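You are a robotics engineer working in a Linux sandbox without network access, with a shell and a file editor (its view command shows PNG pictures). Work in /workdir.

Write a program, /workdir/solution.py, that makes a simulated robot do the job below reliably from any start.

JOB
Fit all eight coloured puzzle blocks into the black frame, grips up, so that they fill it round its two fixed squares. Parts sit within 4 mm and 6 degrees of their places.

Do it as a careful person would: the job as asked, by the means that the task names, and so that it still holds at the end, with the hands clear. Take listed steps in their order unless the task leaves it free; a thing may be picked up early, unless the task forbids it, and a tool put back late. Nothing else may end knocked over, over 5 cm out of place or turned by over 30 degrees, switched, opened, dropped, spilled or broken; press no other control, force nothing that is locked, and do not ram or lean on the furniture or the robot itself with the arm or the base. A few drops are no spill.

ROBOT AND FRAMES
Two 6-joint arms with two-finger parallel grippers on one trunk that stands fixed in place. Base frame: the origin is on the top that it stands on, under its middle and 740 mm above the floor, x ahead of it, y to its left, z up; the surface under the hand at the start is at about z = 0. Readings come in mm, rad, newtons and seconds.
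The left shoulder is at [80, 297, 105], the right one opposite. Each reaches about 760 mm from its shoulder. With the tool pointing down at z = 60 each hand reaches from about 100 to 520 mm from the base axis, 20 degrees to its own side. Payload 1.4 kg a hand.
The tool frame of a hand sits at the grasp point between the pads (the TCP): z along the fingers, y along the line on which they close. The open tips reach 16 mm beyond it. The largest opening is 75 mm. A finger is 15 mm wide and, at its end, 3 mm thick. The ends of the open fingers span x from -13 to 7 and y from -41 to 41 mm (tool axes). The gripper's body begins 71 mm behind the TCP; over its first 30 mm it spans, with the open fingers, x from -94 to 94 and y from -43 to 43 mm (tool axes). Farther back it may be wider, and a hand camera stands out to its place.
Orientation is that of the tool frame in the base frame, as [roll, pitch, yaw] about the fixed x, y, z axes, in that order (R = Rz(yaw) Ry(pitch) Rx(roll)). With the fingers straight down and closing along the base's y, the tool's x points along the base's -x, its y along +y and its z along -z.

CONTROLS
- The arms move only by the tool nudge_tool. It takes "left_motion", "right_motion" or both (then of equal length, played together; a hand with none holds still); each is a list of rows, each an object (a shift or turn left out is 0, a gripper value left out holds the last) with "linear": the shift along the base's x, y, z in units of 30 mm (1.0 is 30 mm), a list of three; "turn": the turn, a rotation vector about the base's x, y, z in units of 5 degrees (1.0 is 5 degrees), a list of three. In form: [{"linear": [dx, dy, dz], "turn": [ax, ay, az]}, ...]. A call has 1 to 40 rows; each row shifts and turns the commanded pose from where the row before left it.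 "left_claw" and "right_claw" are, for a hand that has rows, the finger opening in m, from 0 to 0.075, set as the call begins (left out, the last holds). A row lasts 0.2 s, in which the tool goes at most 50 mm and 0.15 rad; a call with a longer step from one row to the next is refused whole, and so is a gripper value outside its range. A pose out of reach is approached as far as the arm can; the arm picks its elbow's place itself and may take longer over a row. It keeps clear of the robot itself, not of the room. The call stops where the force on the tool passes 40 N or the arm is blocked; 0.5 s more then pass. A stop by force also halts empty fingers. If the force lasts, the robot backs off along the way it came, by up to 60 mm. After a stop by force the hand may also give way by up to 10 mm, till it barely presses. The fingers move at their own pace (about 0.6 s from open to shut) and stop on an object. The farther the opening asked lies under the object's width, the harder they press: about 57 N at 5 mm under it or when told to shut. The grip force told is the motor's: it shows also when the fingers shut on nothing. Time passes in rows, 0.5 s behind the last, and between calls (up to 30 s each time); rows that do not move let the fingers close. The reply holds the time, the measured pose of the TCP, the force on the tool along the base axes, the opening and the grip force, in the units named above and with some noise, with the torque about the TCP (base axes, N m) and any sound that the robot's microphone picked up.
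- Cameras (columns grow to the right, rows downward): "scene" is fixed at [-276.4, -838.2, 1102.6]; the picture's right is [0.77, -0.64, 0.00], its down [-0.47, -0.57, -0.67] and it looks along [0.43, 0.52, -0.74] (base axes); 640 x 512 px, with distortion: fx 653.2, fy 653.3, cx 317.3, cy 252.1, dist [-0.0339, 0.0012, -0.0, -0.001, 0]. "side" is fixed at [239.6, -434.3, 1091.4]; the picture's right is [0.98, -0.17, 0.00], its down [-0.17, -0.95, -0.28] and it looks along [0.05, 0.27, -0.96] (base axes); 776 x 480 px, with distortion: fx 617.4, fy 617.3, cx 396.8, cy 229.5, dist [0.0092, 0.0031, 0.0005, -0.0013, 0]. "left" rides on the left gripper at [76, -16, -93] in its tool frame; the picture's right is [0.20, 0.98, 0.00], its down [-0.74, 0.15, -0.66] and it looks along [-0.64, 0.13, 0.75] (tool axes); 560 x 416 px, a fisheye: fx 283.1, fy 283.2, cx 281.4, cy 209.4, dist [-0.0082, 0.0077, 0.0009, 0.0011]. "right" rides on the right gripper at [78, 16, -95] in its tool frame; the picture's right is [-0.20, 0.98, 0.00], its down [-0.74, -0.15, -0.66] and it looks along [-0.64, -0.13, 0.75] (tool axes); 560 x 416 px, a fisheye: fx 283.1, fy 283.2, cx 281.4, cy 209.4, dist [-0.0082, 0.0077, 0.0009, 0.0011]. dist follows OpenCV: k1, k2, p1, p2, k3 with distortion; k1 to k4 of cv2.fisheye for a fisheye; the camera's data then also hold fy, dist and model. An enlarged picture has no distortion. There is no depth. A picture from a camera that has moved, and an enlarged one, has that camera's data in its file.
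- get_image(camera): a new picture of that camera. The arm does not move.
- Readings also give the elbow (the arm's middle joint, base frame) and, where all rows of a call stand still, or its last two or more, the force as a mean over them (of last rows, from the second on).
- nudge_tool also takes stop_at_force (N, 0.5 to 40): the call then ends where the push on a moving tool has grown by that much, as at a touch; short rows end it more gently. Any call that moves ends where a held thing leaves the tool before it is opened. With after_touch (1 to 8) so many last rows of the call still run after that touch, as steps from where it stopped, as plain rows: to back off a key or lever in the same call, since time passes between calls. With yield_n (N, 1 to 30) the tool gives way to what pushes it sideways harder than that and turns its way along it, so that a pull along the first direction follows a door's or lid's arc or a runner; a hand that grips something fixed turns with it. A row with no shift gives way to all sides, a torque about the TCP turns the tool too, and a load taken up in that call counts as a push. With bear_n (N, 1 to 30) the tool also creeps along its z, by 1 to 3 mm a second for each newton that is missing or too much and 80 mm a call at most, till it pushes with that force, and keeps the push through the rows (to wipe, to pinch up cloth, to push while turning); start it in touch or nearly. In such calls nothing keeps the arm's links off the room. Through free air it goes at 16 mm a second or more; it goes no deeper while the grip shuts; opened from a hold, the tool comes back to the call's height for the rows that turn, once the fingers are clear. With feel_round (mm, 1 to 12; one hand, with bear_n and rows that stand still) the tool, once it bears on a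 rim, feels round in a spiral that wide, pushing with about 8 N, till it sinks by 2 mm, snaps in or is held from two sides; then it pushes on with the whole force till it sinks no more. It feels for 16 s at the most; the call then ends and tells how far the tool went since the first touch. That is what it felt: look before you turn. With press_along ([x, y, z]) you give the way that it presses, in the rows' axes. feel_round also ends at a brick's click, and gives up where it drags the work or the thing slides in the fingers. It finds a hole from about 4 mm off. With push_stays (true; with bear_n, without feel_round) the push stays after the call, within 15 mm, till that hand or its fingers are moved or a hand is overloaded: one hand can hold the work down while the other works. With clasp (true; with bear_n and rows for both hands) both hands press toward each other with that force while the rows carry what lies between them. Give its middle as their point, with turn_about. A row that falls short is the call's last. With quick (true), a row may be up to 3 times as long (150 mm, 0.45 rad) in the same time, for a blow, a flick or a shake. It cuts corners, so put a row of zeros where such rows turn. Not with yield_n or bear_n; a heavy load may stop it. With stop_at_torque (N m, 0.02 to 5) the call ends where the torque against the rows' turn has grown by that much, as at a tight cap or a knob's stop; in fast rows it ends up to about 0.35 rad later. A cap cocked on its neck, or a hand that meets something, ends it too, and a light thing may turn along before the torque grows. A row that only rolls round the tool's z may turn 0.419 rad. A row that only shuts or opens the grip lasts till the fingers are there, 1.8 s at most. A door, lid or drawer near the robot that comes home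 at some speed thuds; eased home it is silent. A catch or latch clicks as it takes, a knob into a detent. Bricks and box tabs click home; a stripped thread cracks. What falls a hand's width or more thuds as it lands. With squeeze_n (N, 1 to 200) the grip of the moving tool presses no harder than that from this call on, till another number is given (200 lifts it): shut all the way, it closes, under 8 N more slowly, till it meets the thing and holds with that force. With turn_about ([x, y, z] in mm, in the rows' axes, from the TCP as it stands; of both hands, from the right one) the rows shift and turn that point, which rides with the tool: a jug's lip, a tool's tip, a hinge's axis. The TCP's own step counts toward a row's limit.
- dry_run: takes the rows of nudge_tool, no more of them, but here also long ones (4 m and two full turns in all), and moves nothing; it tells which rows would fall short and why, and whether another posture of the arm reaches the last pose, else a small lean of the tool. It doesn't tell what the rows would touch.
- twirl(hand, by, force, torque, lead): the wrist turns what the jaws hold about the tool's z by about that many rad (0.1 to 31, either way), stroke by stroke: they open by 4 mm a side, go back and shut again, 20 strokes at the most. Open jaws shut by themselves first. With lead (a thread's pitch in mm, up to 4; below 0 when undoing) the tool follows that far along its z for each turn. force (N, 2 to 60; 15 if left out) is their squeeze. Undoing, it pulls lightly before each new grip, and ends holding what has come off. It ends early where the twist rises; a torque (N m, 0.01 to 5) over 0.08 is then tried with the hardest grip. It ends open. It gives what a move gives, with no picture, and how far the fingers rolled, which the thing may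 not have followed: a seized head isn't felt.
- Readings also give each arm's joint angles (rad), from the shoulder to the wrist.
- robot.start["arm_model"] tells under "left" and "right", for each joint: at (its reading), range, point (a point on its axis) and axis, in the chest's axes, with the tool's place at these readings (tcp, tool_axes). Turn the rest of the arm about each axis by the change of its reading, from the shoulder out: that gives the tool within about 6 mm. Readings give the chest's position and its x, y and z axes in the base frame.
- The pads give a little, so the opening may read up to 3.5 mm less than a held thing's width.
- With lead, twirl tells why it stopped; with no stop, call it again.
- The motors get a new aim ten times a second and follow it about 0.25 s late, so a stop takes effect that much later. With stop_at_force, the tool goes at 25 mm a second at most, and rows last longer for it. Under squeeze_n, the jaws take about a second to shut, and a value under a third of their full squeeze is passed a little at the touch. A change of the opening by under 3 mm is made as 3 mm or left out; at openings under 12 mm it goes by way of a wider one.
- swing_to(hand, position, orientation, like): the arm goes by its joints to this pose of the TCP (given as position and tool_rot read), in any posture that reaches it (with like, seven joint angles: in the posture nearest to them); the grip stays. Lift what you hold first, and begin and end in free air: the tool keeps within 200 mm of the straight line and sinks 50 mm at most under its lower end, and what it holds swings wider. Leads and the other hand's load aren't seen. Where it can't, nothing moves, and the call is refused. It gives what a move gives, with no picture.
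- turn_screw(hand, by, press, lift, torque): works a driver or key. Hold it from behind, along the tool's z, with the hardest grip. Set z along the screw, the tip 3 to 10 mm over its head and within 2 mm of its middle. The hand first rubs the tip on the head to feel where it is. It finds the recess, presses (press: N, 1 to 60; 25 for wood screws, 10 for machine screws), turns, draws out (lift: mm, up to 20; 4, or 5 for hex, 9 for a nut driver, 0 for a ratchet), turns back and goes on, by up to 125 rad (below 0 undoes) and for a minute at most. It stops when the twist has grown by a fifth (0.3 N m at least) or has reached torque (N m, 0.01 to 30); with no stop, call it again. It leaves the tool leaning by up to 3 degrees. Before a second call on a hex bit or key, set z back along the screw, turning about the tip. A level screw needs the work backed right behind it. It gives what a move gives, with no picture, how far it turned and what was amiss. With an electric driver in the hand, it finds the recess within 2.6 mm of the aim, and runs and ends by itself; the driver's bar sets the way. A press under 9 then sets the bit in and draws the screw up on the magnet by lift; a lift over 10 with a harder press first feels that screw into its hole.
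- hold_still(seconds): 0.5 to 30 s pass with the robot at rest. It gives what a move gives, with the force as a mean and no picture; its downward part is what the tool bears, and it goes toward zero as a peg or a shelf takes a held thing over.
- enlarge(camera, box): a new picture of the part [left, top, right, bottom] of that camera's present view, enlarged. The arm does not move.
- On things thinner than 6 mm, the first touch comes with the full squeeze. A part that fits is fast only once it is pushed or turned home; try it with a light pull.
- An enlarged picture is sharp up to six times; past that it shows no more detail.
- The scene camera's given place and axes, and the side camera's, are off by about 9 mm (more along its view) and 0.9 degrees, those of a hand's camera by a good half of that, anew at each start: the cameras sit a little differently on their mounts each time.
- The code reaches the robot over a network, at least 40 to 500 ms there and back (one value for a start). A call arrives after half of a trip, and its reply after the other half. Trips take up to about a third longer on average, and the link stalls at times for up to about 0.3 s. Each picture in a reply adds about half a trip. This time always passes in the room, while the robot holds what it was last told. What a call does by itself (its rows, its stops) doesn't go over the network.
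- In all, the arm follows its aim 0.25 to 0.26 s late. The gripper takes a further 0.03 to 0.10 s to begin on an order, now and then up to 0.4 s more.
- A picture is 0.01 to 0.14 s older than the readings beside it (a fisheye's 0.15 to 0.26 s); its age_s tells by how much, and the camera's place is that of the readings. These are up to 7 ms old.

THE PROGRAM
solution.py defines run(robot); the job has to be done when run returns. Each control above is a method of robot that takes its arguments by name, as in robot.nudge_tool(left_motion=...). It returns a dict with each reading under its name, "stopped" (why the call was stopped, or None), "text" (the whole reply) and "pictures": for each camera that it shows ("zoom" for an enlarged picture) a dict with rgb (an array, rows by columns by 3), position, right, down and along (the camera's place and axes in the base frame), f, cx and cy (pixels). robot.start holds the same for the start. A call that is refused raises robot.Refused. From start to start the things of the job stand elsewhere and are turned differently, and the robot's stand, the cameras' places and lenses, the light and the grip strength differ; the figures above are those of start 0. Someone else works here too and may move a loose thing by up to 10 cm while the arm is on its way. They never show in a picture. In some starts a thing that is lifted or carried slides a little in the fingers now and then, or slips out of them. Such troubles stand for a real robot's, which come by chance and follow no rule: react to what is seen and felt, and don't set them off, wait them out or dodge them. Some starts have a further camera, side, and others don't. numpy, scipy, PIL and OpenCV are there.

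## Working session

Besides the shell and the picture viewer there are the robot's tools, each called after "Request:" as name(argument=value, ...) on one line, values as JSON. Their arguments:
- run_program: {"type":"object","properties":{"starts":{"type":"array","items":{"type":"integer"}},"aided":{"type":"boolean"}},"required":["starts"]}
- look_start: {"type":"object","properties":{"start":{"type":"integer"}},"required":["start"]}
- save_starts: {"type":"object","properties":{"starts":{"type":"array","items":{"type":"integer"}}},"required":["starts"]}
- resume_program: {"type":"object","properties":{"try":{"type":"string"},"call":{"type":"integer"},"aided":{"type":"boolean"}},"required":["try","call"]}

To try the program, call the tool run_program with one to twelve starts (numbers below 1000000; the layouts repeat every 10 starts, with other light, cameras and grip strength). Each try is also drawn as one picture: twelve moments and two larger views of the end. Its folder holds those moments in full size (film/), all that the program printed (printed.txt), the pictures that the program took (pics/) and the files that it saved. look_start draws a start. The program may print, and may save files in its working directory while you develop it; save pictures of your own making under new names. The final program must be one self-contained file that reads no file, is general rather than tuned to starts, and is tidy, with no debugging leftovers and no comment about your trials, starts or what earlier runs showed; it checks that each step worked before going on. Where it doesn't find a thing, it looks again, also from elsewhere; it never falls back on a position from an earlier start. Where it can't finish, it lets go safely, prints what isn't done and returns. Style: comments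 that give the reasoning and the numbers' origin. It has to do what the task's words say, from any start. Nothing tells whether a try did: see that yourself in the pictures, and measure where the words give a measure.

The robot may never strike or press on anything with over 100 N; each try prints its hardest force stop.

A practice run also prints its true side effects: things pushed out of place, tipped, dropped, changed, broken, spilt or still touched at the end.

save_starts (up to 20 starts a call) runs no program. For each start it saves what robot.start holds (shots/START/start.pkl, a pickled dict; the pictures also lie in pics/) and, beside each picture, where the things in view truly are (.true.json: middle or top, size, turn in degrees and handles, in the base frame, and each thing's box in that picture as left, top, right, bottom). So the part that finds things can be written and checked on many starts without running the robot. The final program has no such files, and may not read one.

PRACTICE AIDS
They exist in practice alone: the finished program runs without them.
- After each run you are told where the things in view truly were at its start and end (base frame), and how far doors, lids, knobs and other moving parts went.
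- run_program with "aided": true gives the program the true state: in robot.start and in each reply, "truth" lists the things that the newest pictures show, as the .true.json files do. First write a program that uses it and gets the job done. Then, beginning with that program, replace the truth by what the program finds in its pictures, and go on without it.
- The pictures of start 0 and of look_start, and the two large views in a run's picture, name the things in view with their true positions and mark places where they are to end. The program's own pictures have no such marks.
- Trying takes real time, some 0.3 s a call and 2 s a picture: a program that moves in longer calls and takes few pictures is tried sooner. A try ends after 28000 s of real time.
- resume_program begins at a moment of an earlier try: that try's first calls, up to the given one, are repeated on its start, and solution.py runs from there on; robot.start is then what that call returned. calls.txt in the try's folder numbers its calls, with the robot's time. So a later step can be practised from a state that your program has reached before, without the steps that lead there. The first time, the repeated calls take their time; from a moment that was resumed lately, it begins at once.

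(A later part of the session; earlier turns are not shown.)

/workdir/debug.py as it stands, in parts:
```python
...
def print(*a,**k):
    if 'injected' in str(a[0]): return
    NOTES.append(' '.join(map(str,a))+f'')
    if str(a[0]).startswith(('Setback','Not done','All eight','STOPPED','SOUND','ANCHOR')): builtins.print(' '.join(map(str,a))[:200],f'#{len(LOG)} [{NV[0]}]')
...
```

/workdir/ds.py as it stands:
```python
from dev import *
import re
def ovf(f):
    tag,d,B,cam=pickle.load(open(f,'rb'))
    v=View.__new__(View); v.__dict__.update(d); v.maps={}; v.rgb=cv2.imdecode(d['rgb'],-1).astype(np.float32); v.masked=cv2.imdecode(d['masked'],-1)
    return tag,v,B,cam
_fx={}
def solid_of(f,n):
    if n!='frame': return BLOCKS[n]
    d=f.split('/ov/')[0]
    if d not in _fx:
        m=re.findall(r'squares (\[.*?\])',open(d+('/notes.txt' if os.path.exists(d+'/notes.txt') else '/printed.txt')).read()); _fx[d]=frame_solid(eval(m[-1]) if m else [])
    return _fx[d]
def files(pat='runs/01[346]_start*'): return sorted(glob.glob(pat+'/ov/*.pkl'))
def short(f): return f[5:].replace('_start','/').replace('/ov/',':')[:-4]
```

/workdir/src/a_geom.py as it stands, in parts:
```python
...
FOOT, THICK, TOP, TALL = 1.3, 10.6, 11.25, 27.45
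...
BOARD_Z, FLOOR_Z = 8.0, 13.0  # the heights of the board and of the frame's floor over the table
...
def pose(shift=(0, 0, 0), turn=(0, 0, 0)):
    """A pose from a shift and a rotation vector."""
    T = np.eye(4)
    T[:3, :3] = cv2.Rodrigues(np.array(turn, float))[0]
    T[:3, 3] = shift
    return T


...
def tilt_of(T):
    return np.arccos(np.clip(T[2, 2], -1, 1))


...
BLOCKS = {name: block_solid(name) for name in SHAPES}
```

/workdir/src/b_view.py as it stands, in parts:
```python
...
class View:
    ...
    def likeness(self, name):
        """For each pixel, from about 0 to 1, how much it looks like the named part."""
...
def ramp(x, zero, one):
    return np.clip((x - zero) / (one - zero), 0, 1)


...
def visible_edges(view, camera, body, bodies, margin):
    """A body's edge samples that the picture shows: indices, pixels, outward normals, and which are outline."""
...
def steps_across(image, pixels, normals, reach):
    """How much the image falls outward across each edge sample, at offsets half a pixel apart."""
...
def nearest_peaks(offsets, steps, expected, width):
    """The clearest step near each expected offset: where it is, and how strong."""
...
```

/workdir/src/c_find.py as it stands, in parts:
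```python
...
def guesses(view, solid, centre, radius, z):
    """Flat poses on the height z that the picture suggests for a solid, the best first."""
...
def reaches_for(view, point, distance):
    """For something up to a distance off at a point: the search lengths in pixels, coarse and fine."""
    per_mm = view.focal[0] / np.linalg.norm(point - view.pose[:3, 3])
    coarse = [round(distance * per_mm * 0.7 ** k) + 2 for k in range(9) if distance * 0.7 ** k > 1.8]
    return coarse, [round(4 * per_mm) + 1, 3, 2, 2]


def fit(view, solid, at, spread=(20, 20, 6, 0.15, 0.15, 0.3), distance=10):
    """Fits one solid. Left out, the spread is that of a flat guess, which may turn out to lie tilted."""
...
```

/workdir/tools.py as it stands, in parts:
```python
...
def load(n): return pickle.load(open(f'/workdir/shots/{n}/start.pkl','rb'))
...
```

```bash
cd /workdir && sed -n 668,752p runs/028_start41/notes.txt | cut -c1-200; echo; sed -n 236,335p runs/028_start43/notes.txt | grep -v "inch\|  go" | cut -c1-200; echo; sed -n 304,368p runs/028_start44/notes.txt | grep -v "inch\|  go"| cut -c1-200
```

```text
      dry 146.38 -12.51 [ 0.02 -0.36  2.47  1.02  1.57 -0.88] right hand would fall short: row 1 (row 1: joint 6 at its end (1 is at the shoulder); short by 307.0 mm and 2.967 rad; another posture of 
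      dry 146.38 -12.51 [ 0.02 -0.4   2.29  1.25  1.57 -0.88] right hand would fall short: row 1 (row 1: joint 6 at its end (1 is at the shoulder); short by 302.0 mm and 2.967 rad; another posture of 
NEAR white 147 -12 64
      go [ 6.99 -3.06  4.06 -1.02  0.33  1.93] [ 0.4  -1.09 -0.55 -0.01 -0.01  0.29] #600
      go [ 2.52 -1.98  0.3  -1.16  0.02 -2.53] [ 0.48  0.14  0.14 -0.13  0.1   0.29] #601
      go [ 3.8   3.86 -1.98 -5.39  2.02 -2.56] [ 1.34  1.34 -0.13 -0.22  0.07  0.36] #602
      inch [  0.   152.41   0.    -1.84 -15.45   0.  ] [ 4.4   7.83 12.8  12.88  9.6  11.6 ] #602
      inch [  0.   124.69   0.    -0.   -15.65   0.  ] [ 4.4   9.07 12.8  11.95  9.   11.6 ] #603
      inch [  0.    96.79   0.    -0.   -15.68  -0.  ] [ 4.4  10.87 12.8  11.95  9.5  11.6 ] #604
      inch [  0.    64.04   0.    -0.   -11.21  -0.  ] [ 4.4   4.9  12.8  11.95 10.92 11.6 ] #605
      inch [ 0.   39.2   0.   -0.   -9.02 -0.  ] [ 4.4  10.26 12.8  11.95  9.18 11.6 ] #606
      inch [ 0.   11.02  0.   -2.49 -3.36 -0.  ] [ 4.4   8.   12.8  11.95 10.79 11.6 ] #607
      inch [ 0.    0.    0.   -0.   -2.64 -0.  ] [ 4.4  14.09 12.8  11.3  11.88 11.6 ] #608
      inch [ 0.    0.    0.    0.   -3.53 -5.74] [ 4.4  14.09 12.8  11.3  15.03 11.6 ] #609
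      inch [ 0.    0.    0.   -0.   -3.21 -0.  ] [ 4.4  14.09 12.8  11.3  16.97 10.46] #610
      inch [ 0.   0.   0.  -0.  -3.2 -0. ] [ 4.4  14.09 12.8  11.3  20.82 10.46] #611
      inch [ 0.    0.    0.    0.   -4.67 -0.  ] [ 4.4  14.09 12.8  11.3  24.   10.46] #612
      inch [ 0.    0.    0.    0.   -4.17 -0.  ] [ 4.4  14.09 12.8  11.3  24.   10.46] #613
      go [ 0.09 -6.31 -8.2   8.88 -0.51  0.02] [ 0.23  0.13  2.81 -0.23  0.23  0.  ] #616
      go [-0.39 -8.81  3.47  1.34  1.58  3.73] [-1.44  0.16  0.5  -0.09  0.23 -0.23] #617
   [93] inspect 0.47 whi 0.99/160
      go [ 9.82 -2.46 -3.86  5.99  2.57  3.12] [ 0.38 -1.41  1.25 -0.02 -0.08  0.38] #619
   [94] inspect 0.41 whi 0.86/159
      go [ 2.72 -3.83 -3.25  0.07 -1.69 -0.48] [ 0.76 -1.15  1.89  0.13  0.4   0.18] #622
      go [-3.27  1.48  3.72  0.8   1.31 13.91] [-1.08  0.69 -1.21 -0.11 -0.34 -0.98] #624
      go [  6.92 -19.37   1.27  -3.92  -3.04  -8.03] [ 0.66 -2.44  5.68  0.25  1.25  0.84] #626
      go [ -1.75   2.23 -21.69  15.43   2.81  22.16] [ 1.51  0.07  4.49 -0.18  0.23 -1.36] #628
      go [ 8.16 -4.26  0.14  1.12 -3.66 -0.36] [-0.43 -1.98  0.7   0.3   0.17  0.48] #630
      go [  3.55  -4.14  -1.91   0.57   3.52 -12.14] [ 0.38 -0.27  1.96 -0.16  0.31  0.89] #632
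   [95] inspect 0.48 whi 0.49/206
      go [  4.99  -1.13 -19.6    5.91   0.1   -0.11] [ 3.82  0.21  4.61 -0.54  0.6   0.39] #634
   [96] inspect 0.22 whi 0.41/136
      go [ 0.32  0.67  0.43 -2.08 -1.35 11.09] [ 0.42 -0.77 -0.29  0.08  0.06 -0.61] #636
      go [-5.93 -3.61 -1.47  5.08 -0.59  2.52] [-1.07  0.69  1.    0.03 -0.   -0.48] #638
   [97] inspect 0.45 whi 0.97/142
      go [ 7.13 -2.53  2.48 -0.12 -2.11  0.78] [ 0.54 -1.42 -0.4   0.15  0.09  0.36] #640
   [98] inspect 0.41 whi 0.92/119
      go [ 5.63 -3.49 -8.06  5.55 -2.53  5.39] [ 0.39 -1.62  2.47  0.21  0.34  0.01] #642
Setback with the white block: it is not to be seen
      go [ 0.19  0.44 -0.67  0.23  0.04  0.19] [ 0.11 -0.03  0.08  0.    0.    0.  ] #645
      go [-6.75 -0.21 -4.99 -0.34 -2.37 -4.54] [ 1.31  2.21  1.09  0.07  0.32 -0.12] #647
   [99] inspect 0.74 fra 0.78/325
   [100] close fra 0.79/542
      go [  3.99   3.64 -16.92   4.65   3.98   4.21] [ 2.75 -1.63  1.99 -0.11  0.49 -0.04] #651
   [101] inspect 0.00 
      go [ -3.2    2.26 -19.1   13.39  -3.78  -2.86] [ 1.82  0.88  3.73 -0.08  0.28  0.1 ] #653
   [102] inspect 0.00 whi 0.00/138
      go [-5.06 -4.13 -3.27 -0.61 -1.07  2.68] [ 0.93  1.37  1.96  0.    0.46 -0.44] #655
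      go [-3.92 -0.41  6.86 -0.45  3.5  -0.44] [-1.52  1.9  -1.32 -0.24 -0.34 -0.19] #657
      go [  1.77 -15.12  -2.44  -4.47  -2.95 -13.1 ] [ 1.66 -0.5   5.07  0.2   1.25  0.84] #659
      go [-0.59 -0.18  6.85  4.36  0.33 18.33] [-2.69 -0.55 -1.19 -0.02 -0.63 -1.08] #661
      go [ 1.97  3.91  1.31 -2.22  1.28 -1.53] [ 0.37 -0.05 -0.99 -0.05 -0.17  0.2 ] #663
      go [  6.86   2.71 -13.37  11.13   0.8    2.2 ] [ 0.36 -2.62  2.27  0.02 -0.03  0.26] #665
   [103] inspect 0.47 whi 0.49/206
      go [ 7.   -7.13 -5.37 -6.36  1.42 -1.37] [ 4.02 -0.05  3.25 -0.73  0.71  0.6 ] #667
   [104] inspect 0.29 whi 0.41/150
      go [ 4.24  3.97 -4.45  2.45  3.45  9.05] [ 0.55 -0.54  0.4  -0.15 -0.11 -0.28] #669
      go [ 2.99  2.96 -6.98  1.03 -1.62  9.59] [ 1.34 -1.13  1.1   0.09  0.17 -0.38] #671
   [105] inspect 0.46 whi 0.99/160
      go [ 9.29 -0.01  2.04 -1.43  0.05  6.9 ] [ 0.87 -1.29 -0.66  0.11 -0.03  0.12] #673
   [106] inspect 0.40 whi 0.93/138
      go [ -1.31  -2.85 -10.44   3.27  -2.81  -6.34] [1.49 0.03 2.76 0.15 0.57 0.29] #675
Setback with the white block: it is not to be seen
      go [-0. -0. -0. -0. -0. -0.] [0. 0. 0. 0. 0. 0.] #678
      go [-3.87 -3.39  3.73 -5.86  1.15 16.07] [ 0.54  0.85  0.11 -0.11  0.31 -1.13] #680
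   [107] inspect 0.73 fra 0.77/326
   [108] close fra 0.76/442
      go [  3.51 -14.68   4.32 -11.25  -1.09   0.91] [ 4.72 -2.07  5.36  0.16  1.23  0.12] #684
   [109] inspect 0.00 
      go [-1.43 -9.71 -3.53  4.63 -2.   -2.67] [ 2.46 -0.33  4.99 -0.28  0.39  0.3 ] #686
   [110] inspect 0.00 
      go [-3.27 -6.8   1.66 -0.86  1.48  5.42] [-0.2   1.09  1.77 -0.12  0.34 -0.49] #688
      go [-6.92 -4.42 -9.72 -2.86 -3.68 -0.44] [ 3.02  1.68  3.27  0.13  0.97 -0.36] #690
      go [  3.68  -4.51  13.     2.58   6.42 -10.16] [-3.73  0.29 -1.18 -0.33 -0.63  0.78] #692
      go [  0.9    6.83 -16.75  -6.03   0.03  24.82] [ 5.46 -1.38  1.04 -0.    0.91 -1.36] #694
      go [ 8.44 -2.62  0.84 -4.23  1.54  4.82] [ 0.74 -1.39  0.05  0.01  0.34  0.2 ] #696
      go [  2.75   6.87   3.34   4.78  -2.3  -17.84] [-1.67 -0.07 -1.6   0.16 -0.86  1.17] #698
      go [ 1.01 -0.15 -5.58  0.7   1.53 12.69] [ 0.98 -0.45  1.2  -0.09  0.29 -0.67] #700
   [111] inspect 0.46 whi 0.99/162
      go [ 4.5   1.43 -0.31 -2.99  1.27  3.53] [ 0.94  0.11 -0.27 -0.08  0.03  0.06] #702
   [112] inspect 0.40 whi 0.96/122
      go [ -6.8    4.6  -13.81  10.18  -3.78 -10.72] [ 0.84  1.    2.59  0.14 -0.06  0.23] #704
Setback with the white block: it is not to be seen
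      go [-2.69 -0.2   0.12  0.09  0.26  1.28] [-0.05  0.44  0.01 -0.05 -0.   -0.22] #707
      go [-3.05  4.55 -6.16 -1.92  1.03 15.21] [ 1.9   0.58 -0.33 -0.09  0.2  -1.04] #709

      dry 203.51 77.59 [ 1.27 -0.03  2.22  0.96  1.55  0.34] right hand would fall short: row 1 (row 1: the arm would meet the robot's body; short by 241.0 mm and 0.785 rad; another posture of the arm
      dry 203.51 77.59 [ 1.27 -0.09  2.06  1.18  1.55  0.34] every row is in reach #204
NEAR white 204 78 -25
   [41] inspect 0.27 whi 0.27/187
   [42] inspect 0.40 whi 0.93/95
   [43] inspect 0.48 whi 0.58/125
   [44] inspect 0.53 whi 0.70/128
   [45] close whi 0.38/149
   [46] inspect 0.35 whi 0.43/184
Setback with the white block: it is not to be seen
   [47] inspect 0.78 fra 0.87/293
   [48] close fra 0.81/655
   [49] inspect 0.48 whi 0.62/122
   [50] inspect 0.52 whi 0.75/130
   [51] close whi 0.45/185
   [52] inspect 0.54 whi 0.59/186
   [53] close whi 0.41/174
   [54] inspect 0.49 whi 0.52/141
   [55] inspect 0.58 whi 0.61/105
   [56] close whi 0.36/105
   [57] inspect 0.42 whi 0.64/125
Setback with the white block: it is not to be seen
   [58] inspect 0.84 fra 0.88/286
   [59] close fra 0.82/593
   [60] inspect 0.47 whi 0.60/125
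   [61] inspect 0.51 whi 0.72/86
   [62] close whi 0.46/186
   [63] inspect 0.54 whi 0.56/189
   [64] close whi 0.42/173
   [65] inspect 0.51 whi 0.51/140
   [66] close whi 0.45/177
   [67] inspect 0.50 whi 0.72/134
   [68] close whi 0.41/184
   [69] inspect 0.53 whi 0.59/186
   [70] close whi 0.44/172
   [71] inspect 0.00 
   [72] inspect 0.05 whi 0.30/97
Setback with the white block: it is not to be seen

      dry 121.85 34.76 [ 0.91 -0.51  2.55  1.09  1.56 -1.06] every row is in reach #259
      dry 121.85 34.76 [ 0.91 -0.54  2.36  1.32  1.56 -1.06] every row is in reach #260
NEAR white 122 35 77
   [58] inspect 0.34 whi 0.95/113
   [59] inspect 0.30 whi 0.96/113
Setback with the white block: it is not to be seen
   [60] inspect 0.76 fra 0.76/237
   [61] close fra 0.84/457
Setback with the white block: it is not to be seen
   [62] inspect 0.76 fra 0.77/238
   [63] close fra 0.83/455
Setback with the white block: it is not to be seen
```

```bash
cd /workdir && cat dev.py tools.py | head -80; cat > t31.py <<'E'
from ds import *
fs=['runs/028_start41/ov/093.pkl','runs/028_start41/ov/094.pkl','runs/028_start43/ov/042.pkl','runs/028_start43/ov/044.pkl','runs/028_start43/ov/045.pkl','runs/028_start44/ov/058.pkl']
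ims=[]
for f in fs:
    tag,v,B,cam=ovf(f)
    im=v.rgb.astype(np.uint8); im=cv2.resize(im,(640,476))
    ims.append(im)
cv2.imwrite('view/w1.png',np.vstack([np.hstack(ims[i:i+3]) for i in (0,3)])[...,::-1])
E
python3 t31.py
```

```text
import os
os.environ['OMP_NUM_THREADS']=os.environ['OPENBLAS_NUM_THREADS']='1'
import glob, time
from tools import *
def note(*a): pass
for _f in sorted(glob.glob('/workdir/src/[a-y]_*.py')): exec(compile(open(_f).read(),_f,'exec'))
np.set_printoptions(precision=3,suppress=True,linewidth=170)
def overlay(view,bodies,camera=None,z=1.5,gamma=.7):
    camera=view.pose if camera is None else camera
    im=cv2.resize((255*(view.rgb/255)**gamma).astype(np.uint8),None,fx=z,fy=z,interpolation=cv2.INTER_CUBIC)
    m=cv2.resize(view.masked,im.shape[1::-1],interpolation=cv2.INTER_NEAREST)
    cv2.drawContours(im,cv2.findContours(m,cv2.RETR_LIST,cv2.CHAIN_APPROX_NONE)[0],-1,(0,255,255),1)
    for b in bodies:
        i,px,n,rim=visible_edges(view,camera,b,bodies,0)
        for u,r in zip(px,rim): cv2.circle(im,tuple(int(round(x)) for x in (u+.5)*z-.5),1,(255,0,255) if r else (255,255,0),-1)
    return im
def ov(run,n):
    f=glob.glob(f'/workdir/runs/{run:03d}_*/ov/{n:03d}.pkl')[0]; tag,d,B,cam=pickle.load(open(f,'rb'))
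    v=View.__new__(View); v.__dict__.update(d); v.maps={}; v.rgb=cv2.imdecode(d['rgb'],-1).astype(np.float32); v.masked=cv2.imdecode(d['masked'],-1)
    return tag,v,B,cam
def fixed_of(run):
    import re
    t=open(glob.glob(f'/workdir/runs/{run:03d}_*/printed.txt')[0]).read(); m=re.findall(r'squares (\[.*?\])',t); return eval(m[-1]) if m else []
def bodies_of(run,B): return [Body(BLOCKS[n] if n!='frame' else frame_solid(fixed_of(run)),at,None,h) for n,at,ex,h,s,m in B]
def show(run,ns,z=1.5,cols=2,name='view/s.png'):
    ims=[]
    for n in ns:
        tag,v,B,cam=ov(run,n); ims.append(overlay(v,bodies_of(run,B),cam,z))
    sheet(ims,cols,name)
import pickle, json, numpy as np, cv2
def load(n): return pickle.load(open(f'/workdir/shots/{n}/start.pkl','rb'))
def truth(n):
    import glob
    out={}
    for f in glob.glob(f'/workdir/shots/{n}/pics/*.true.json'):
        for t in json.load(open(f))['things']:
            out[(t['name'],tuple(t['centre']))]=t
    return list(out.values())
def sheet(ims, cols, name, w=None):
    H=max(i.shape[0] for i in ims); W=max(i.shape[1] for i in ims)
    rows=(len(ims)+cols-1)//cols
    o=np.zeros((rows*H,cols*W,3),np.uint8)
    for k,i in enumerate(ims):
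        r,c=divmod(k,cols); o[r*H:r*H+i.shape[0],c*W:c*W+i.shape[1]]=i
    if w: o=cv2.resize(o,(w,int(o.shape[0]*w/o.shape[1])),interpolation=cv2.INTER_AREA)
    cv2.imwrite(name,o[...,::-1])
```

View /workdir/view/w1.png

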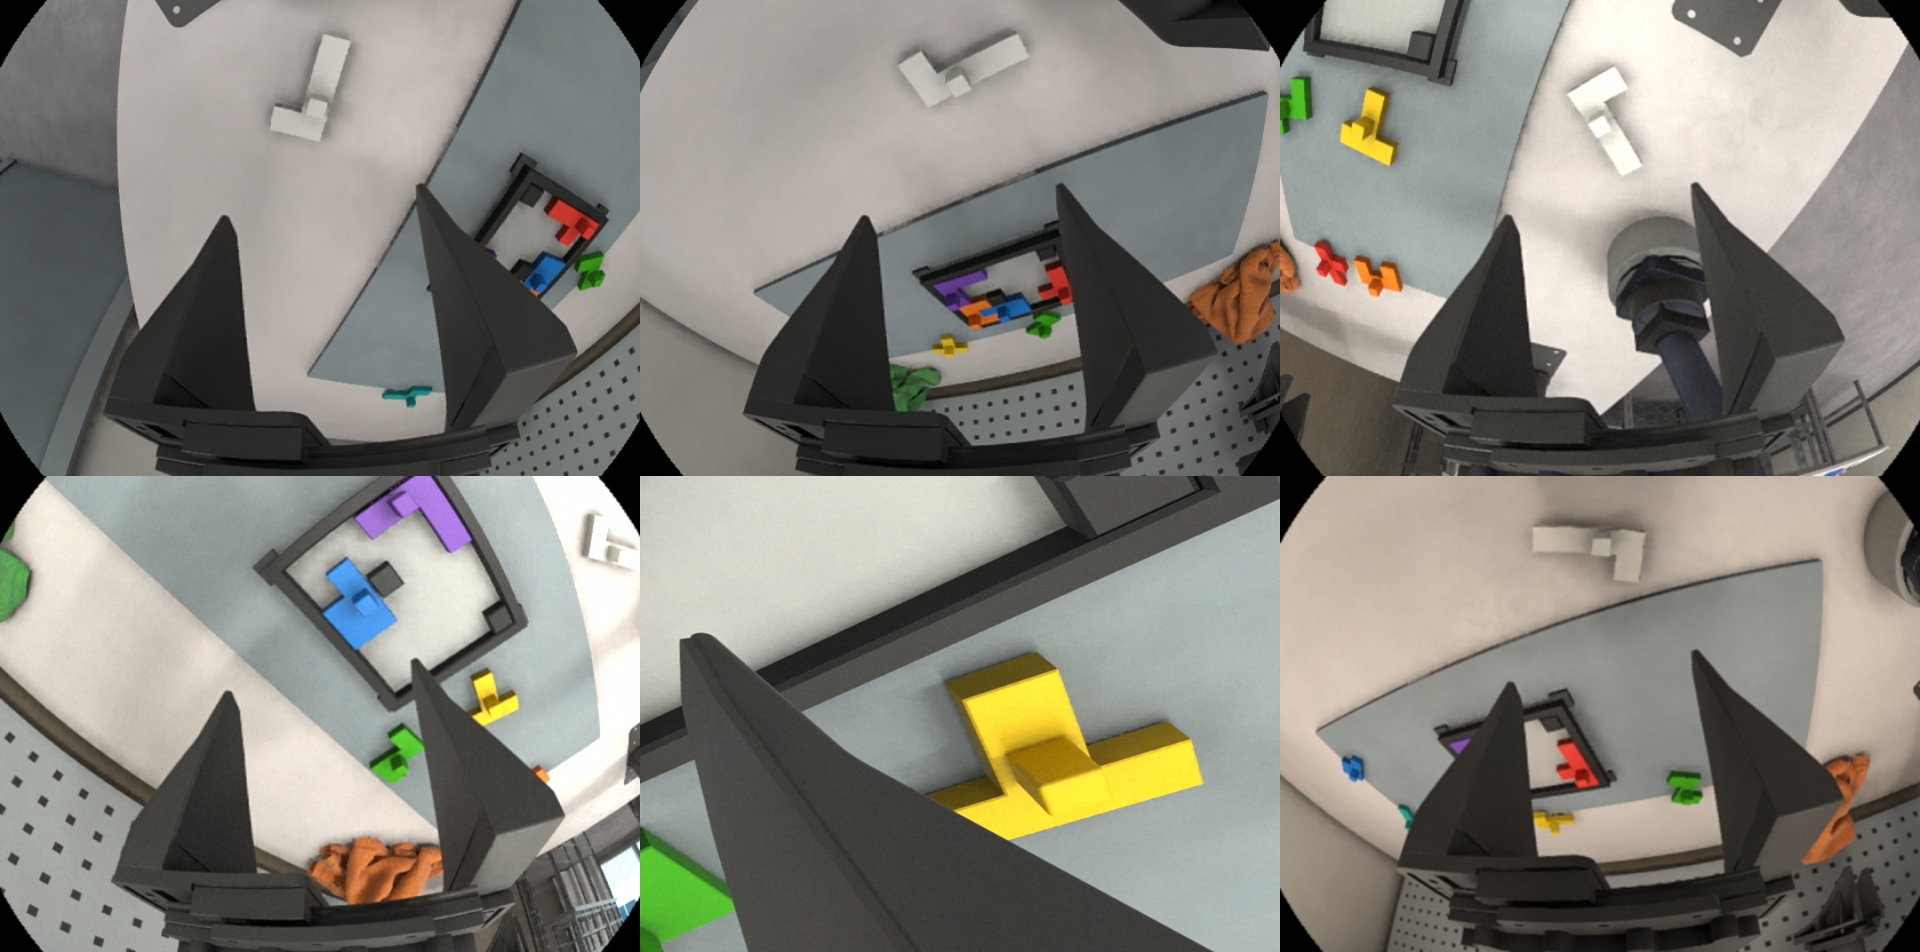

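```bash
cd /workdir && cat > t32.py <<'E'
from ds import *
import sys
from multiprocessing import Pool
def strengths(view,body):
    coarse,fine=reaches_for(view,body.at[:3,3],10); reach=fine[0]//3+1
    index,pixels,normals,rim=visible_edges(view,view.pose,body,[body],3)
    keep=body.solid.points[index,2]==THICK
    if not keep.any(): return np.zeros(0)
    offsets,steps=steps_across(view.likeness('white'),pixels[keep],normals[keep],reach)
    return nearest_peaks(offsets,np.maximum(steps,0),0,reach)[1]
def one(f):
    tag,v,B,cam=ovf(f)
    if not tag.startswith('inspect'): return []
    out=[]
    c=v.pose[:3,3]+v.pose[:3,2]*v.pose[2,3]/max(.3,-v.pose[2,2])*.6
    for g,at in guesses(v,BLOCKS['white'],c,300,BOARD_Z)[:5]:
        b=fit(v,BLOCKS['white'],at)
        out.append((short(f),g,b.at,b.support,b.seen,b.score,strengths(v,b)))
    return out
if __name__=='__main__':
    fs=files('runs/028_start*')
    with Pool(2) as p: R=sum(p.map(one,fs,4),[])
    pickle.dump(R,open('t32.pkl','wb')); print(len(fs),len(R))
E
time python3 t32.py
```

```text
804 1035
real	1m33.846s
user	2m40.819s
sys	0m1.488s
```

```bash
cd /workdir && cat > t33.py <<'E'
from ds import *
R=pickle.load(open('t32.pkl','rb'))
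R=[r for r in R if r[3]>0.55 and r[4]>20]
from collections import defaultdict
G=defaultdict(list)
for f,g,at,sup,seen,score,st in R:
    G[(f.split(':')[0],)+tuple(np.round(at[:2,3]/40).astype(int))].append((f.split(':')[1],g,at,sup,seen,score,st))
for k in sorted(G):
    v=G[k]; 
    sup=np.array([x[3] for x in v]); 
    c1=np.array([ramp(x[6],.08,.3).sum()/max(len(x[6]),20) for x in v]); c2=np.array([ramp(x[6],.03,.12).sum()/max(len(x[6]),20) for x in v])
    print(k[0],np.round(np.median([x[2][:3,3] for x in v],0)),len(v),'sup',np.percentile(sup,[0,50,100]).round(2),'c1',np.percentile(c1,[0,50,100]).round(2),'c2',np.percentile(c2,[0,50,100]).round(2),'g',np.percentile([x[1] for x in v],[0,100]).round(2),'tilt',np.degrees(np.median([tilt_of(x[2]) for x in v])).round(0),v[0][0])
E
python3 t33.py
```

```text
028/105 [101. 236.   9.] 2 sup [0.61 0.62 0.62] c1 [0.74 0.81 0.88] c2 [0.74 0.81 0.89] g [0.44 0.46] tilt 5.0 045
028/105 [ 191. -254.   10.] 2 sup [0.57 0.77 0.97] c1 [0.53 0.68 0.84] c2 [0.66 0.83 1.  ] g [0.57 0.79] tilt 9.0 121
028/105 [ 230. -163.    9.] 1 sup [0.91 0.91 0.91] c1 [0.88 0.88 0.88] c2 [1. 1. 1.] g [0.76 0.76] tilt 2.0 126
028/105 [ 314. -245.   10.] 3 sup [0.56 0.56 0.59] c1 [0.22 0.28 0.39] c2 [0.28 0.35 0.45] g [0.45 0.49] tilt 3.0 121
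028/105 [ 378. -250.    6.] 1 sup [0.77 0.77 0.77] c1 [1. 1. 1.] c2 [1. 1. 1.] g [0.53 0.53] tilt 3.0 146
028/105 [ 389. -262.    8.] 4 sup [0.68 0.79 0.83] c1 [0.87 0.97 0.97] c2 [0.92 0.99 1.  ] g [0.46 0.57] tilt 2.0 151
028/105 [ 406. -247.    7.] 1 sup [0.59 0.59 0.59] c1 [0.46 0.46 0.46] c2 [0.61 0.61 0.61] g [0.46 0.46] tilt 6.0 146
028/105 [ 410. -166.    5.] 1 sup [0.62 0.62 0.62] c1 [1. 1. 1.] c2 [1. 1. 1.] g [0.4 0.4] tilt 4.0 030
028/105 [405. 156.   8.] 2 sup [0.57 0.61 0.65] c1 [0.53 0.64 0.75] c2 [0.68 0.73 0.78] g [0.39 0.42] tilt 9.0 045
028/105 [ 423. -274.   10.] 1 sup [0.6 0.6 0.6] c1 [0.38 0.38 0.38] c2 [0.55 0.55 0.55] g [0.4 0.4] tilt 4.0 151
028/105 [ 420. -253.   12.] 1 sup [0.62 0.62 0.62] c1 [0.54 0.54 0.54] c2 [0.65 0.65 0.65] g [0.47 0.47] tilt 6.0 151
028/105 [ 438. -189.   11.] 2 sup [0.55 0.62 0.69] c1 [0.35 0.63 0.91] c2 [0.38 0.65 0.91] g [0.36 0.4 ] tilt 11.0 025
028/105 [ 440. -177.    0.] 1 sup [0.56 0.56 0.56] c1 [0.67 0.67 0.67] c2 [0.69 0.69 0.69] g [0.4 0.4] tilt 3.0 050
028/105 [ 474. -421.    4.] 1 sup [0.95 0.95 0.95] c1 [0.92 0.92 0.92] c2 [1. 1. 1.] g [0.86 0.86] tilt 3.0 116
028/105 [ 537. -477.   11.] 1 sup [0.59 0.59 0.59] c1 [0.03 0.03 0.03] c2 [0.12 0.12 0.12] g [0.46 0.46] tilt 12.0 100
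028/105 [ 520. -454.    7.] 1 sup [0.64 0.64 0.64] c1 [0.54 0.54 0.54] c2 [0.69 0.69 0.69] g [0.46 0.46] tilt 3.0 050
028/105 [ 537. -244.    9.] 1 sup [0.72 0.72 0.72] c1 [0.69 0.69 0.69] c2 [0.75 0.75 0.75] g [0.43 0.43] tilt 6.0 050
028/105 [ 563. -475.    4.] 10 sup [0.56 0.89 0.95] c1 [0.52 0.91 0.96] c2 [0.65 1.   1.  ] g [0.42 0.65] tilt 3.0 001
028/105 [ 549. -458.   -0.] 1 sup [0.92 0.92 0.92] c1 [0.81 0.81 0.81] c2 [0.96 0.96 0.96] g [0.5 0.5] tilt 4.0 050
028/105 [ 616. -323.    7.] 2 sup [0.59 0.62 0.65] c1 [0.43 0.45 0.47] c2 [0.58 0.58 0.59] g [0.36 0.38] tilt 2.0 001
028/105 [ 620. -322.   15.] 1 sup [0.63 0.63 0.63] c1 [0.3 0.3 0.3] c2 [0.38 0.38 0.38] g [0.4 0.4] tilt 17.0 006
028/105 [ 941. -361.    8.] 1 sup [0.7 0.7 0.7] c1 [0.31 0.31 0.31] c2 [0.57 0.57 0.57] g [0.46 0.46] tilt 2.0 111
028/41 [ 80. 295.  10.] 2 sup [0.61 0.65 0.7 ] c1 [0.41 0.53 0.66] c2 [0.47 0.57 0.66] g [0.38 0.4 ] tilt 5.0 035
028/41 [ 178. -330.    8.] 1 sup [0.56 0.56 0.56] c1 [0.39 0.39 0.39] c2 [0.69 0.69 0.69] g [0.45 0.45] tilt 7.0 151
028/41 [ 197. -341.   -1.] 2 sup [0.81 0.82 0.84] c1 [0.42 0.43 0.44] c2 [0.77 0.79 0.81] g [0.44 0.44] tilt 2.0 141
028/41 [ 202. -332.   -1.] 11 sup [0.55 0.96 0.99] c1 [0.28 0.41 0.56] c2 [0.6  0.87 0.94] g [0.43 0.65] tilt 2.0 093
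028/41 [ 357. -195.    6.] 1 sup [0.59 0.59 0.59] c1 [0.69 0.69 0.69] c2 [0.88 0.88 0.88] g [0.46 0.46] tilt 2.0 178
028/41 [449. -69.   6.] 1 sup [0.67 0.67 0.67] c1 [0.55 0.55 0.55] c2 [0.79 0.79 0.79] g [0.43 0.43] tilt 6.0 094
028/41 [ 531. -421.    9.] 7 sup [0.59 0.68 0.97] c1 [0.47 0.78 0.88] c2 [0.67 0.98 1.  ] g [0.4  0.76] tilt 5.0 016
028/41 [ 515. -407.    6.] 8 sup [0.64 0.91 0.94] c1 [0.36 0.82 0.9 ] c2 [0.55 1.   1.  ] g [0.4  0.74] tilt 2.0 001
028/41 [806. 199.   8.] 1 sup [0.69 0.69 0.69] c1 [0.86 0.86 0.86] c2 [0.88 0.88 0.88] g [0.32 0.32] tilt 7.0 109
028/41 [ 929. -156.    5.] 1 sup [0.57 0.57 0.57] c1 [0.29 0.29 0.29] c2 [0.33 0.33 0.33] g [0.33 0.33] tilt 9.0 109
028/41 [1018. -268.   14.] 1 sup [0.59 0.59 0.59] c1 [0.34 0.34 0.34] c2 [0.43 0.43 0.43] g [0.36 0.36] tilt 4.0 168
028/43 [-192.  402.   10.] 1 sup [0.58 0.58 0.58] c1 [0.03 0.03 0.03] c2 [0.28 0.28 0.28] g [0.4 0.4] tilt 3.0 207
028/43 [-190.  486.    7.] 6 sup [0.59 0.66 0.76] c1 [0.52 0.73 0.97] c2 [0.58 0.77 0.97] g [0.37 0.51] tilt 6.0 072
028/43 [-158.  135.    9.] 1 sup [0.66 0.66 0.66] c1 [0.82 0.82 0.82] c2 [0.85 0.85 0.85] g [0.51 0.51] tilt 5.0 042
028/43 [-178.  151.   11.] 1 sup [0.56 0.56 0.56] c1 [0.47 0.47 0.47] c2 [0.47 0.47 0.47] g [0.49 0.49] tilt 2.0 042
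028/43 [ 103. -106.    2.] 1 sup [0.94 0.94 0.94] c1 [0.46 0.46 0.46] c2 [0.86 0.86 0.86] g [0.53 0.53] tilt 2.0 080
028/43 [114. -91.   3.] 15 sup [0.84 0.95 0.99] c1 [0.26 0.45 0.49] c2 [0.69 0.87 0.93] g [0.44 0.66] tilt 2.0 042
028/43 [106. 239.   7.] 2 sup [0.59 0.59 0.6 ] c1 [0.5  0.51 0.52] c2 [0.61 0.61 0.62] g [0.51 0.53] tilt 4.0 175
028/43 [ 246. -212.   16.] 1 sup [0.6 0.6 0.6] c1 [0.6 0.6 0.6] c2 [0.71 0.71 0.71] g [0.46 0.46] tilt 1.0 141
028/43 [ 297. -512.    8.] 1 sup [0.95 0.95 0.95] c1 [0.64 0.64 0.64] c2 [0.98 0.98 0.98] g [0.83 0.83] tilt 2.0 036
028/43 [ 289. -491.    9.] 1 sup [0.76 0.76 0.76] c1 [0.88 0.88 0.88] c2 [1. 1. 1.] g [0.36 0.36] tilt 6.0 024
028/43 [ 284. -236.   12.] 2 sup [0.55 0.7  0.85] c1 [0.23 0.38 0.53] c2 [0.36 0.5  0.64] g [0.44 0.46] tilt 3.0 047
028/43 [ 291. -198.   14.] 1 sup [0.74 0.74 0.74] c1 [0.52 0.52 0.52] c2 [0.84 0.84 0.84] g [0.46 0.46] tilt 2.0 180
028/43 [ 294. -118.    9.] 2 sup [0.61 0.63 0.65] c1 [0.41 0.52 0.62] c2 [0.47 0.58 0.7 ] g [0.48 0.56] tilt 4.0 102
028/43 [ 307. -495.    9.] 1 sup [0.57 0.57 0.57] c1 [0.33 0.33 0.33] c2 [0.57 0.57 0.57] g [0.54 0.54] tilt 2.0 036
028/43 [ 332. -241.   10.] 15 sup [0.56 0.6  0.69] c1 [0.36 0.45 0.6 ] c2 [0.4  0.57 0.67] g [0.37 0.53] tilt 5.0 003
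028/43 [ 309. -217.    9.] 2 sup [0.57 0.64 0.72] c1 [0.21 0.32 0.44] c2 [0.34 0.45 0.56] g [0.39 0.41] tilt 7.0 058
028/43 [ 311. -117.    8.] 3 sup [0.56 0.57 0.63] c1 [0.42 0.72 0.73] c2 [0.48 0.75 0.77] g [0.51 0.59] tilt 4.0 118
028/43 [312. -71.  12.] 4 sup [0.58 0.66 0.77] c1 [0.43 0.52 0.53] c2 [0.51 0.61 0.81] g [0.42 0.45] tilt 3.0 044
028/43 [ 352. -224.   10.] 6 sup [0.57 0.61 0.73] c1 [0.32 0.43 0.54] c2 [0.39 0.6  0.69] g [0.43 0.55] tilt 7.0 003
028/43 [ 354. -218.    6.] 2 sup [0.65 0.69 0.72] c1 [0.4  0.41 0.43] c2 [0.58 0.59 0.6 ] g [0.42 0.44] tilt 4.0 044
028/43 [ 352. -143.   16.] 1 sup [0.61 0.61 0.61] c1 [0.58 0.58 0.58] c2 [0.62 0.62 0.62] g [0.37 0.37] tilt 5.0 055
028/43 [ 436. -483.    3.] 1 sup [0.58 0.58 0.58] c1 [0.28 0.28 0.28] c2 [0.38 0.38 0.38] g [0.41 0.41] tilt 11.0 049
028/43 [489. 296.  11.] 1 sup [0.68 0.68 0.68] c1 [0. 0. 0.] c2 [0.02 0.02 0.02] g [0.41 0.41] tilt 5.0 075
028/43 [ 537. -656.   15.] 2 sup [0.66 0.67 0.68] c1 [0.5 0.6 0.7] c2 [0.57 0.65 0.74] g [0.5  0.52] tilt 3.0 019
028/44 [ 32. 189.  12.] 1 sup [0.64 0.64 0.64] c1 [0.64 0.64 0.64] c2 [0.64 0.64 0.64] g [0.53 0.53] tilt 6.0 024
028/44 [  75. -136.   21.] 1 sup [0.6 0.6 0.6] c1 [0.36 0.36 0.36] c2 [0.43 0.43 0.43] g [0.43 0.43] tilt 17.0 024
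028/44 [ 152. -227.   -1.] 3 sup [0.57 0.95 0.96] c1 [0.21 0.34 0.55] c2 [0.55 0.84 0.91] g [0.38 0.63] tilt 4.0 058
028/44 [ 149. -213.    2.] 1 sup [0.96 0.96 0.96] c1 [0.45 0.45 0.45] c2 [0.79 0.79 0.79] g [0.42 0.42] tilt 4.0 113
028/44 [ 350. -231.   14.] 2 sup [0.55 0.57 0.58] c1 [0.3  0.34 0.38] c2 [0.38 0.43 0.49] g [0.46 0.51] tilt 4.0 113
028/44 [ 413. -435.    2.] 1 sup [0.93 0.93 0.93] c1 [0.66 0.66 0.66] c2 [0.95 0.95 0.95] g [0.39 0.39] tilt 10.0 003
028/44 [ 414. -412.    0.] 1 sup [0.56 0.56 0.56] c1 [0.55 0.55 0.55] c2 [0.69 0.69 0.69] g [0.33 0.33] tilt 7.0 001
028/44 [417. 124.  14.] 1 sup [0.57 0.57 0.57] c1 [0.3 0.3 0.3] c2 [0.51 0.51 0.51] g [0.49 0.49] tilt 10.0 059
028/44 [ 424. -426.    0.] 3 sup [0.94 0.96 0.97] c1 [0.59 0.73 0.75] c2 [0.93 0.95 0.96] g [0.47 0.65] tilt 11.0 001
028/44 [426. 134.   9.] 1 sup [0.65 0.65 0.65] c1 [0.62 0.62 0.62] c2 [0.86 0.86 0.86] g [0.49 0.49] tilt 1.0 059
028/44 [ 489. -198.    6.] 1 sup [0.61 0.61 0.61] c1 [0.52 0.52 0.52] c2 [0.6 0.6 0.6] g [0.48 0.48] tilt 9.0 071
028/44 [ 840. -209.    9.] 3 sup [0.55 0.59 0.6 ] c1 [0.4  0.65 0.66] c2 [0.78 0.82 0.85] g [0.34 0.45] tilt 2.0 108
028/44 [1004. -352.    7.] 2 sup [0.61 0.65 0.7 ] c1 [0.27 0.28 0.28] c2 [0.54 0.55 0.56] g [0.42 0.43] tilt 3.0 123
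028/44 [1030. -341.   12.] 1 sup [0.57 0.57 0.57] c1 [0.19 0.19 0.19] c2 [0.59 0.59 0.59] g [0.41 0.41] tilt 4.0 123
028/44 [1079. -184.    4.] 1 sup [0.57 0.57 0.57] c1 [0.28 0.28 0.28] c2 [0.31 0.31 0.31] g [0.41 0.41] tilt 9.0 123
```

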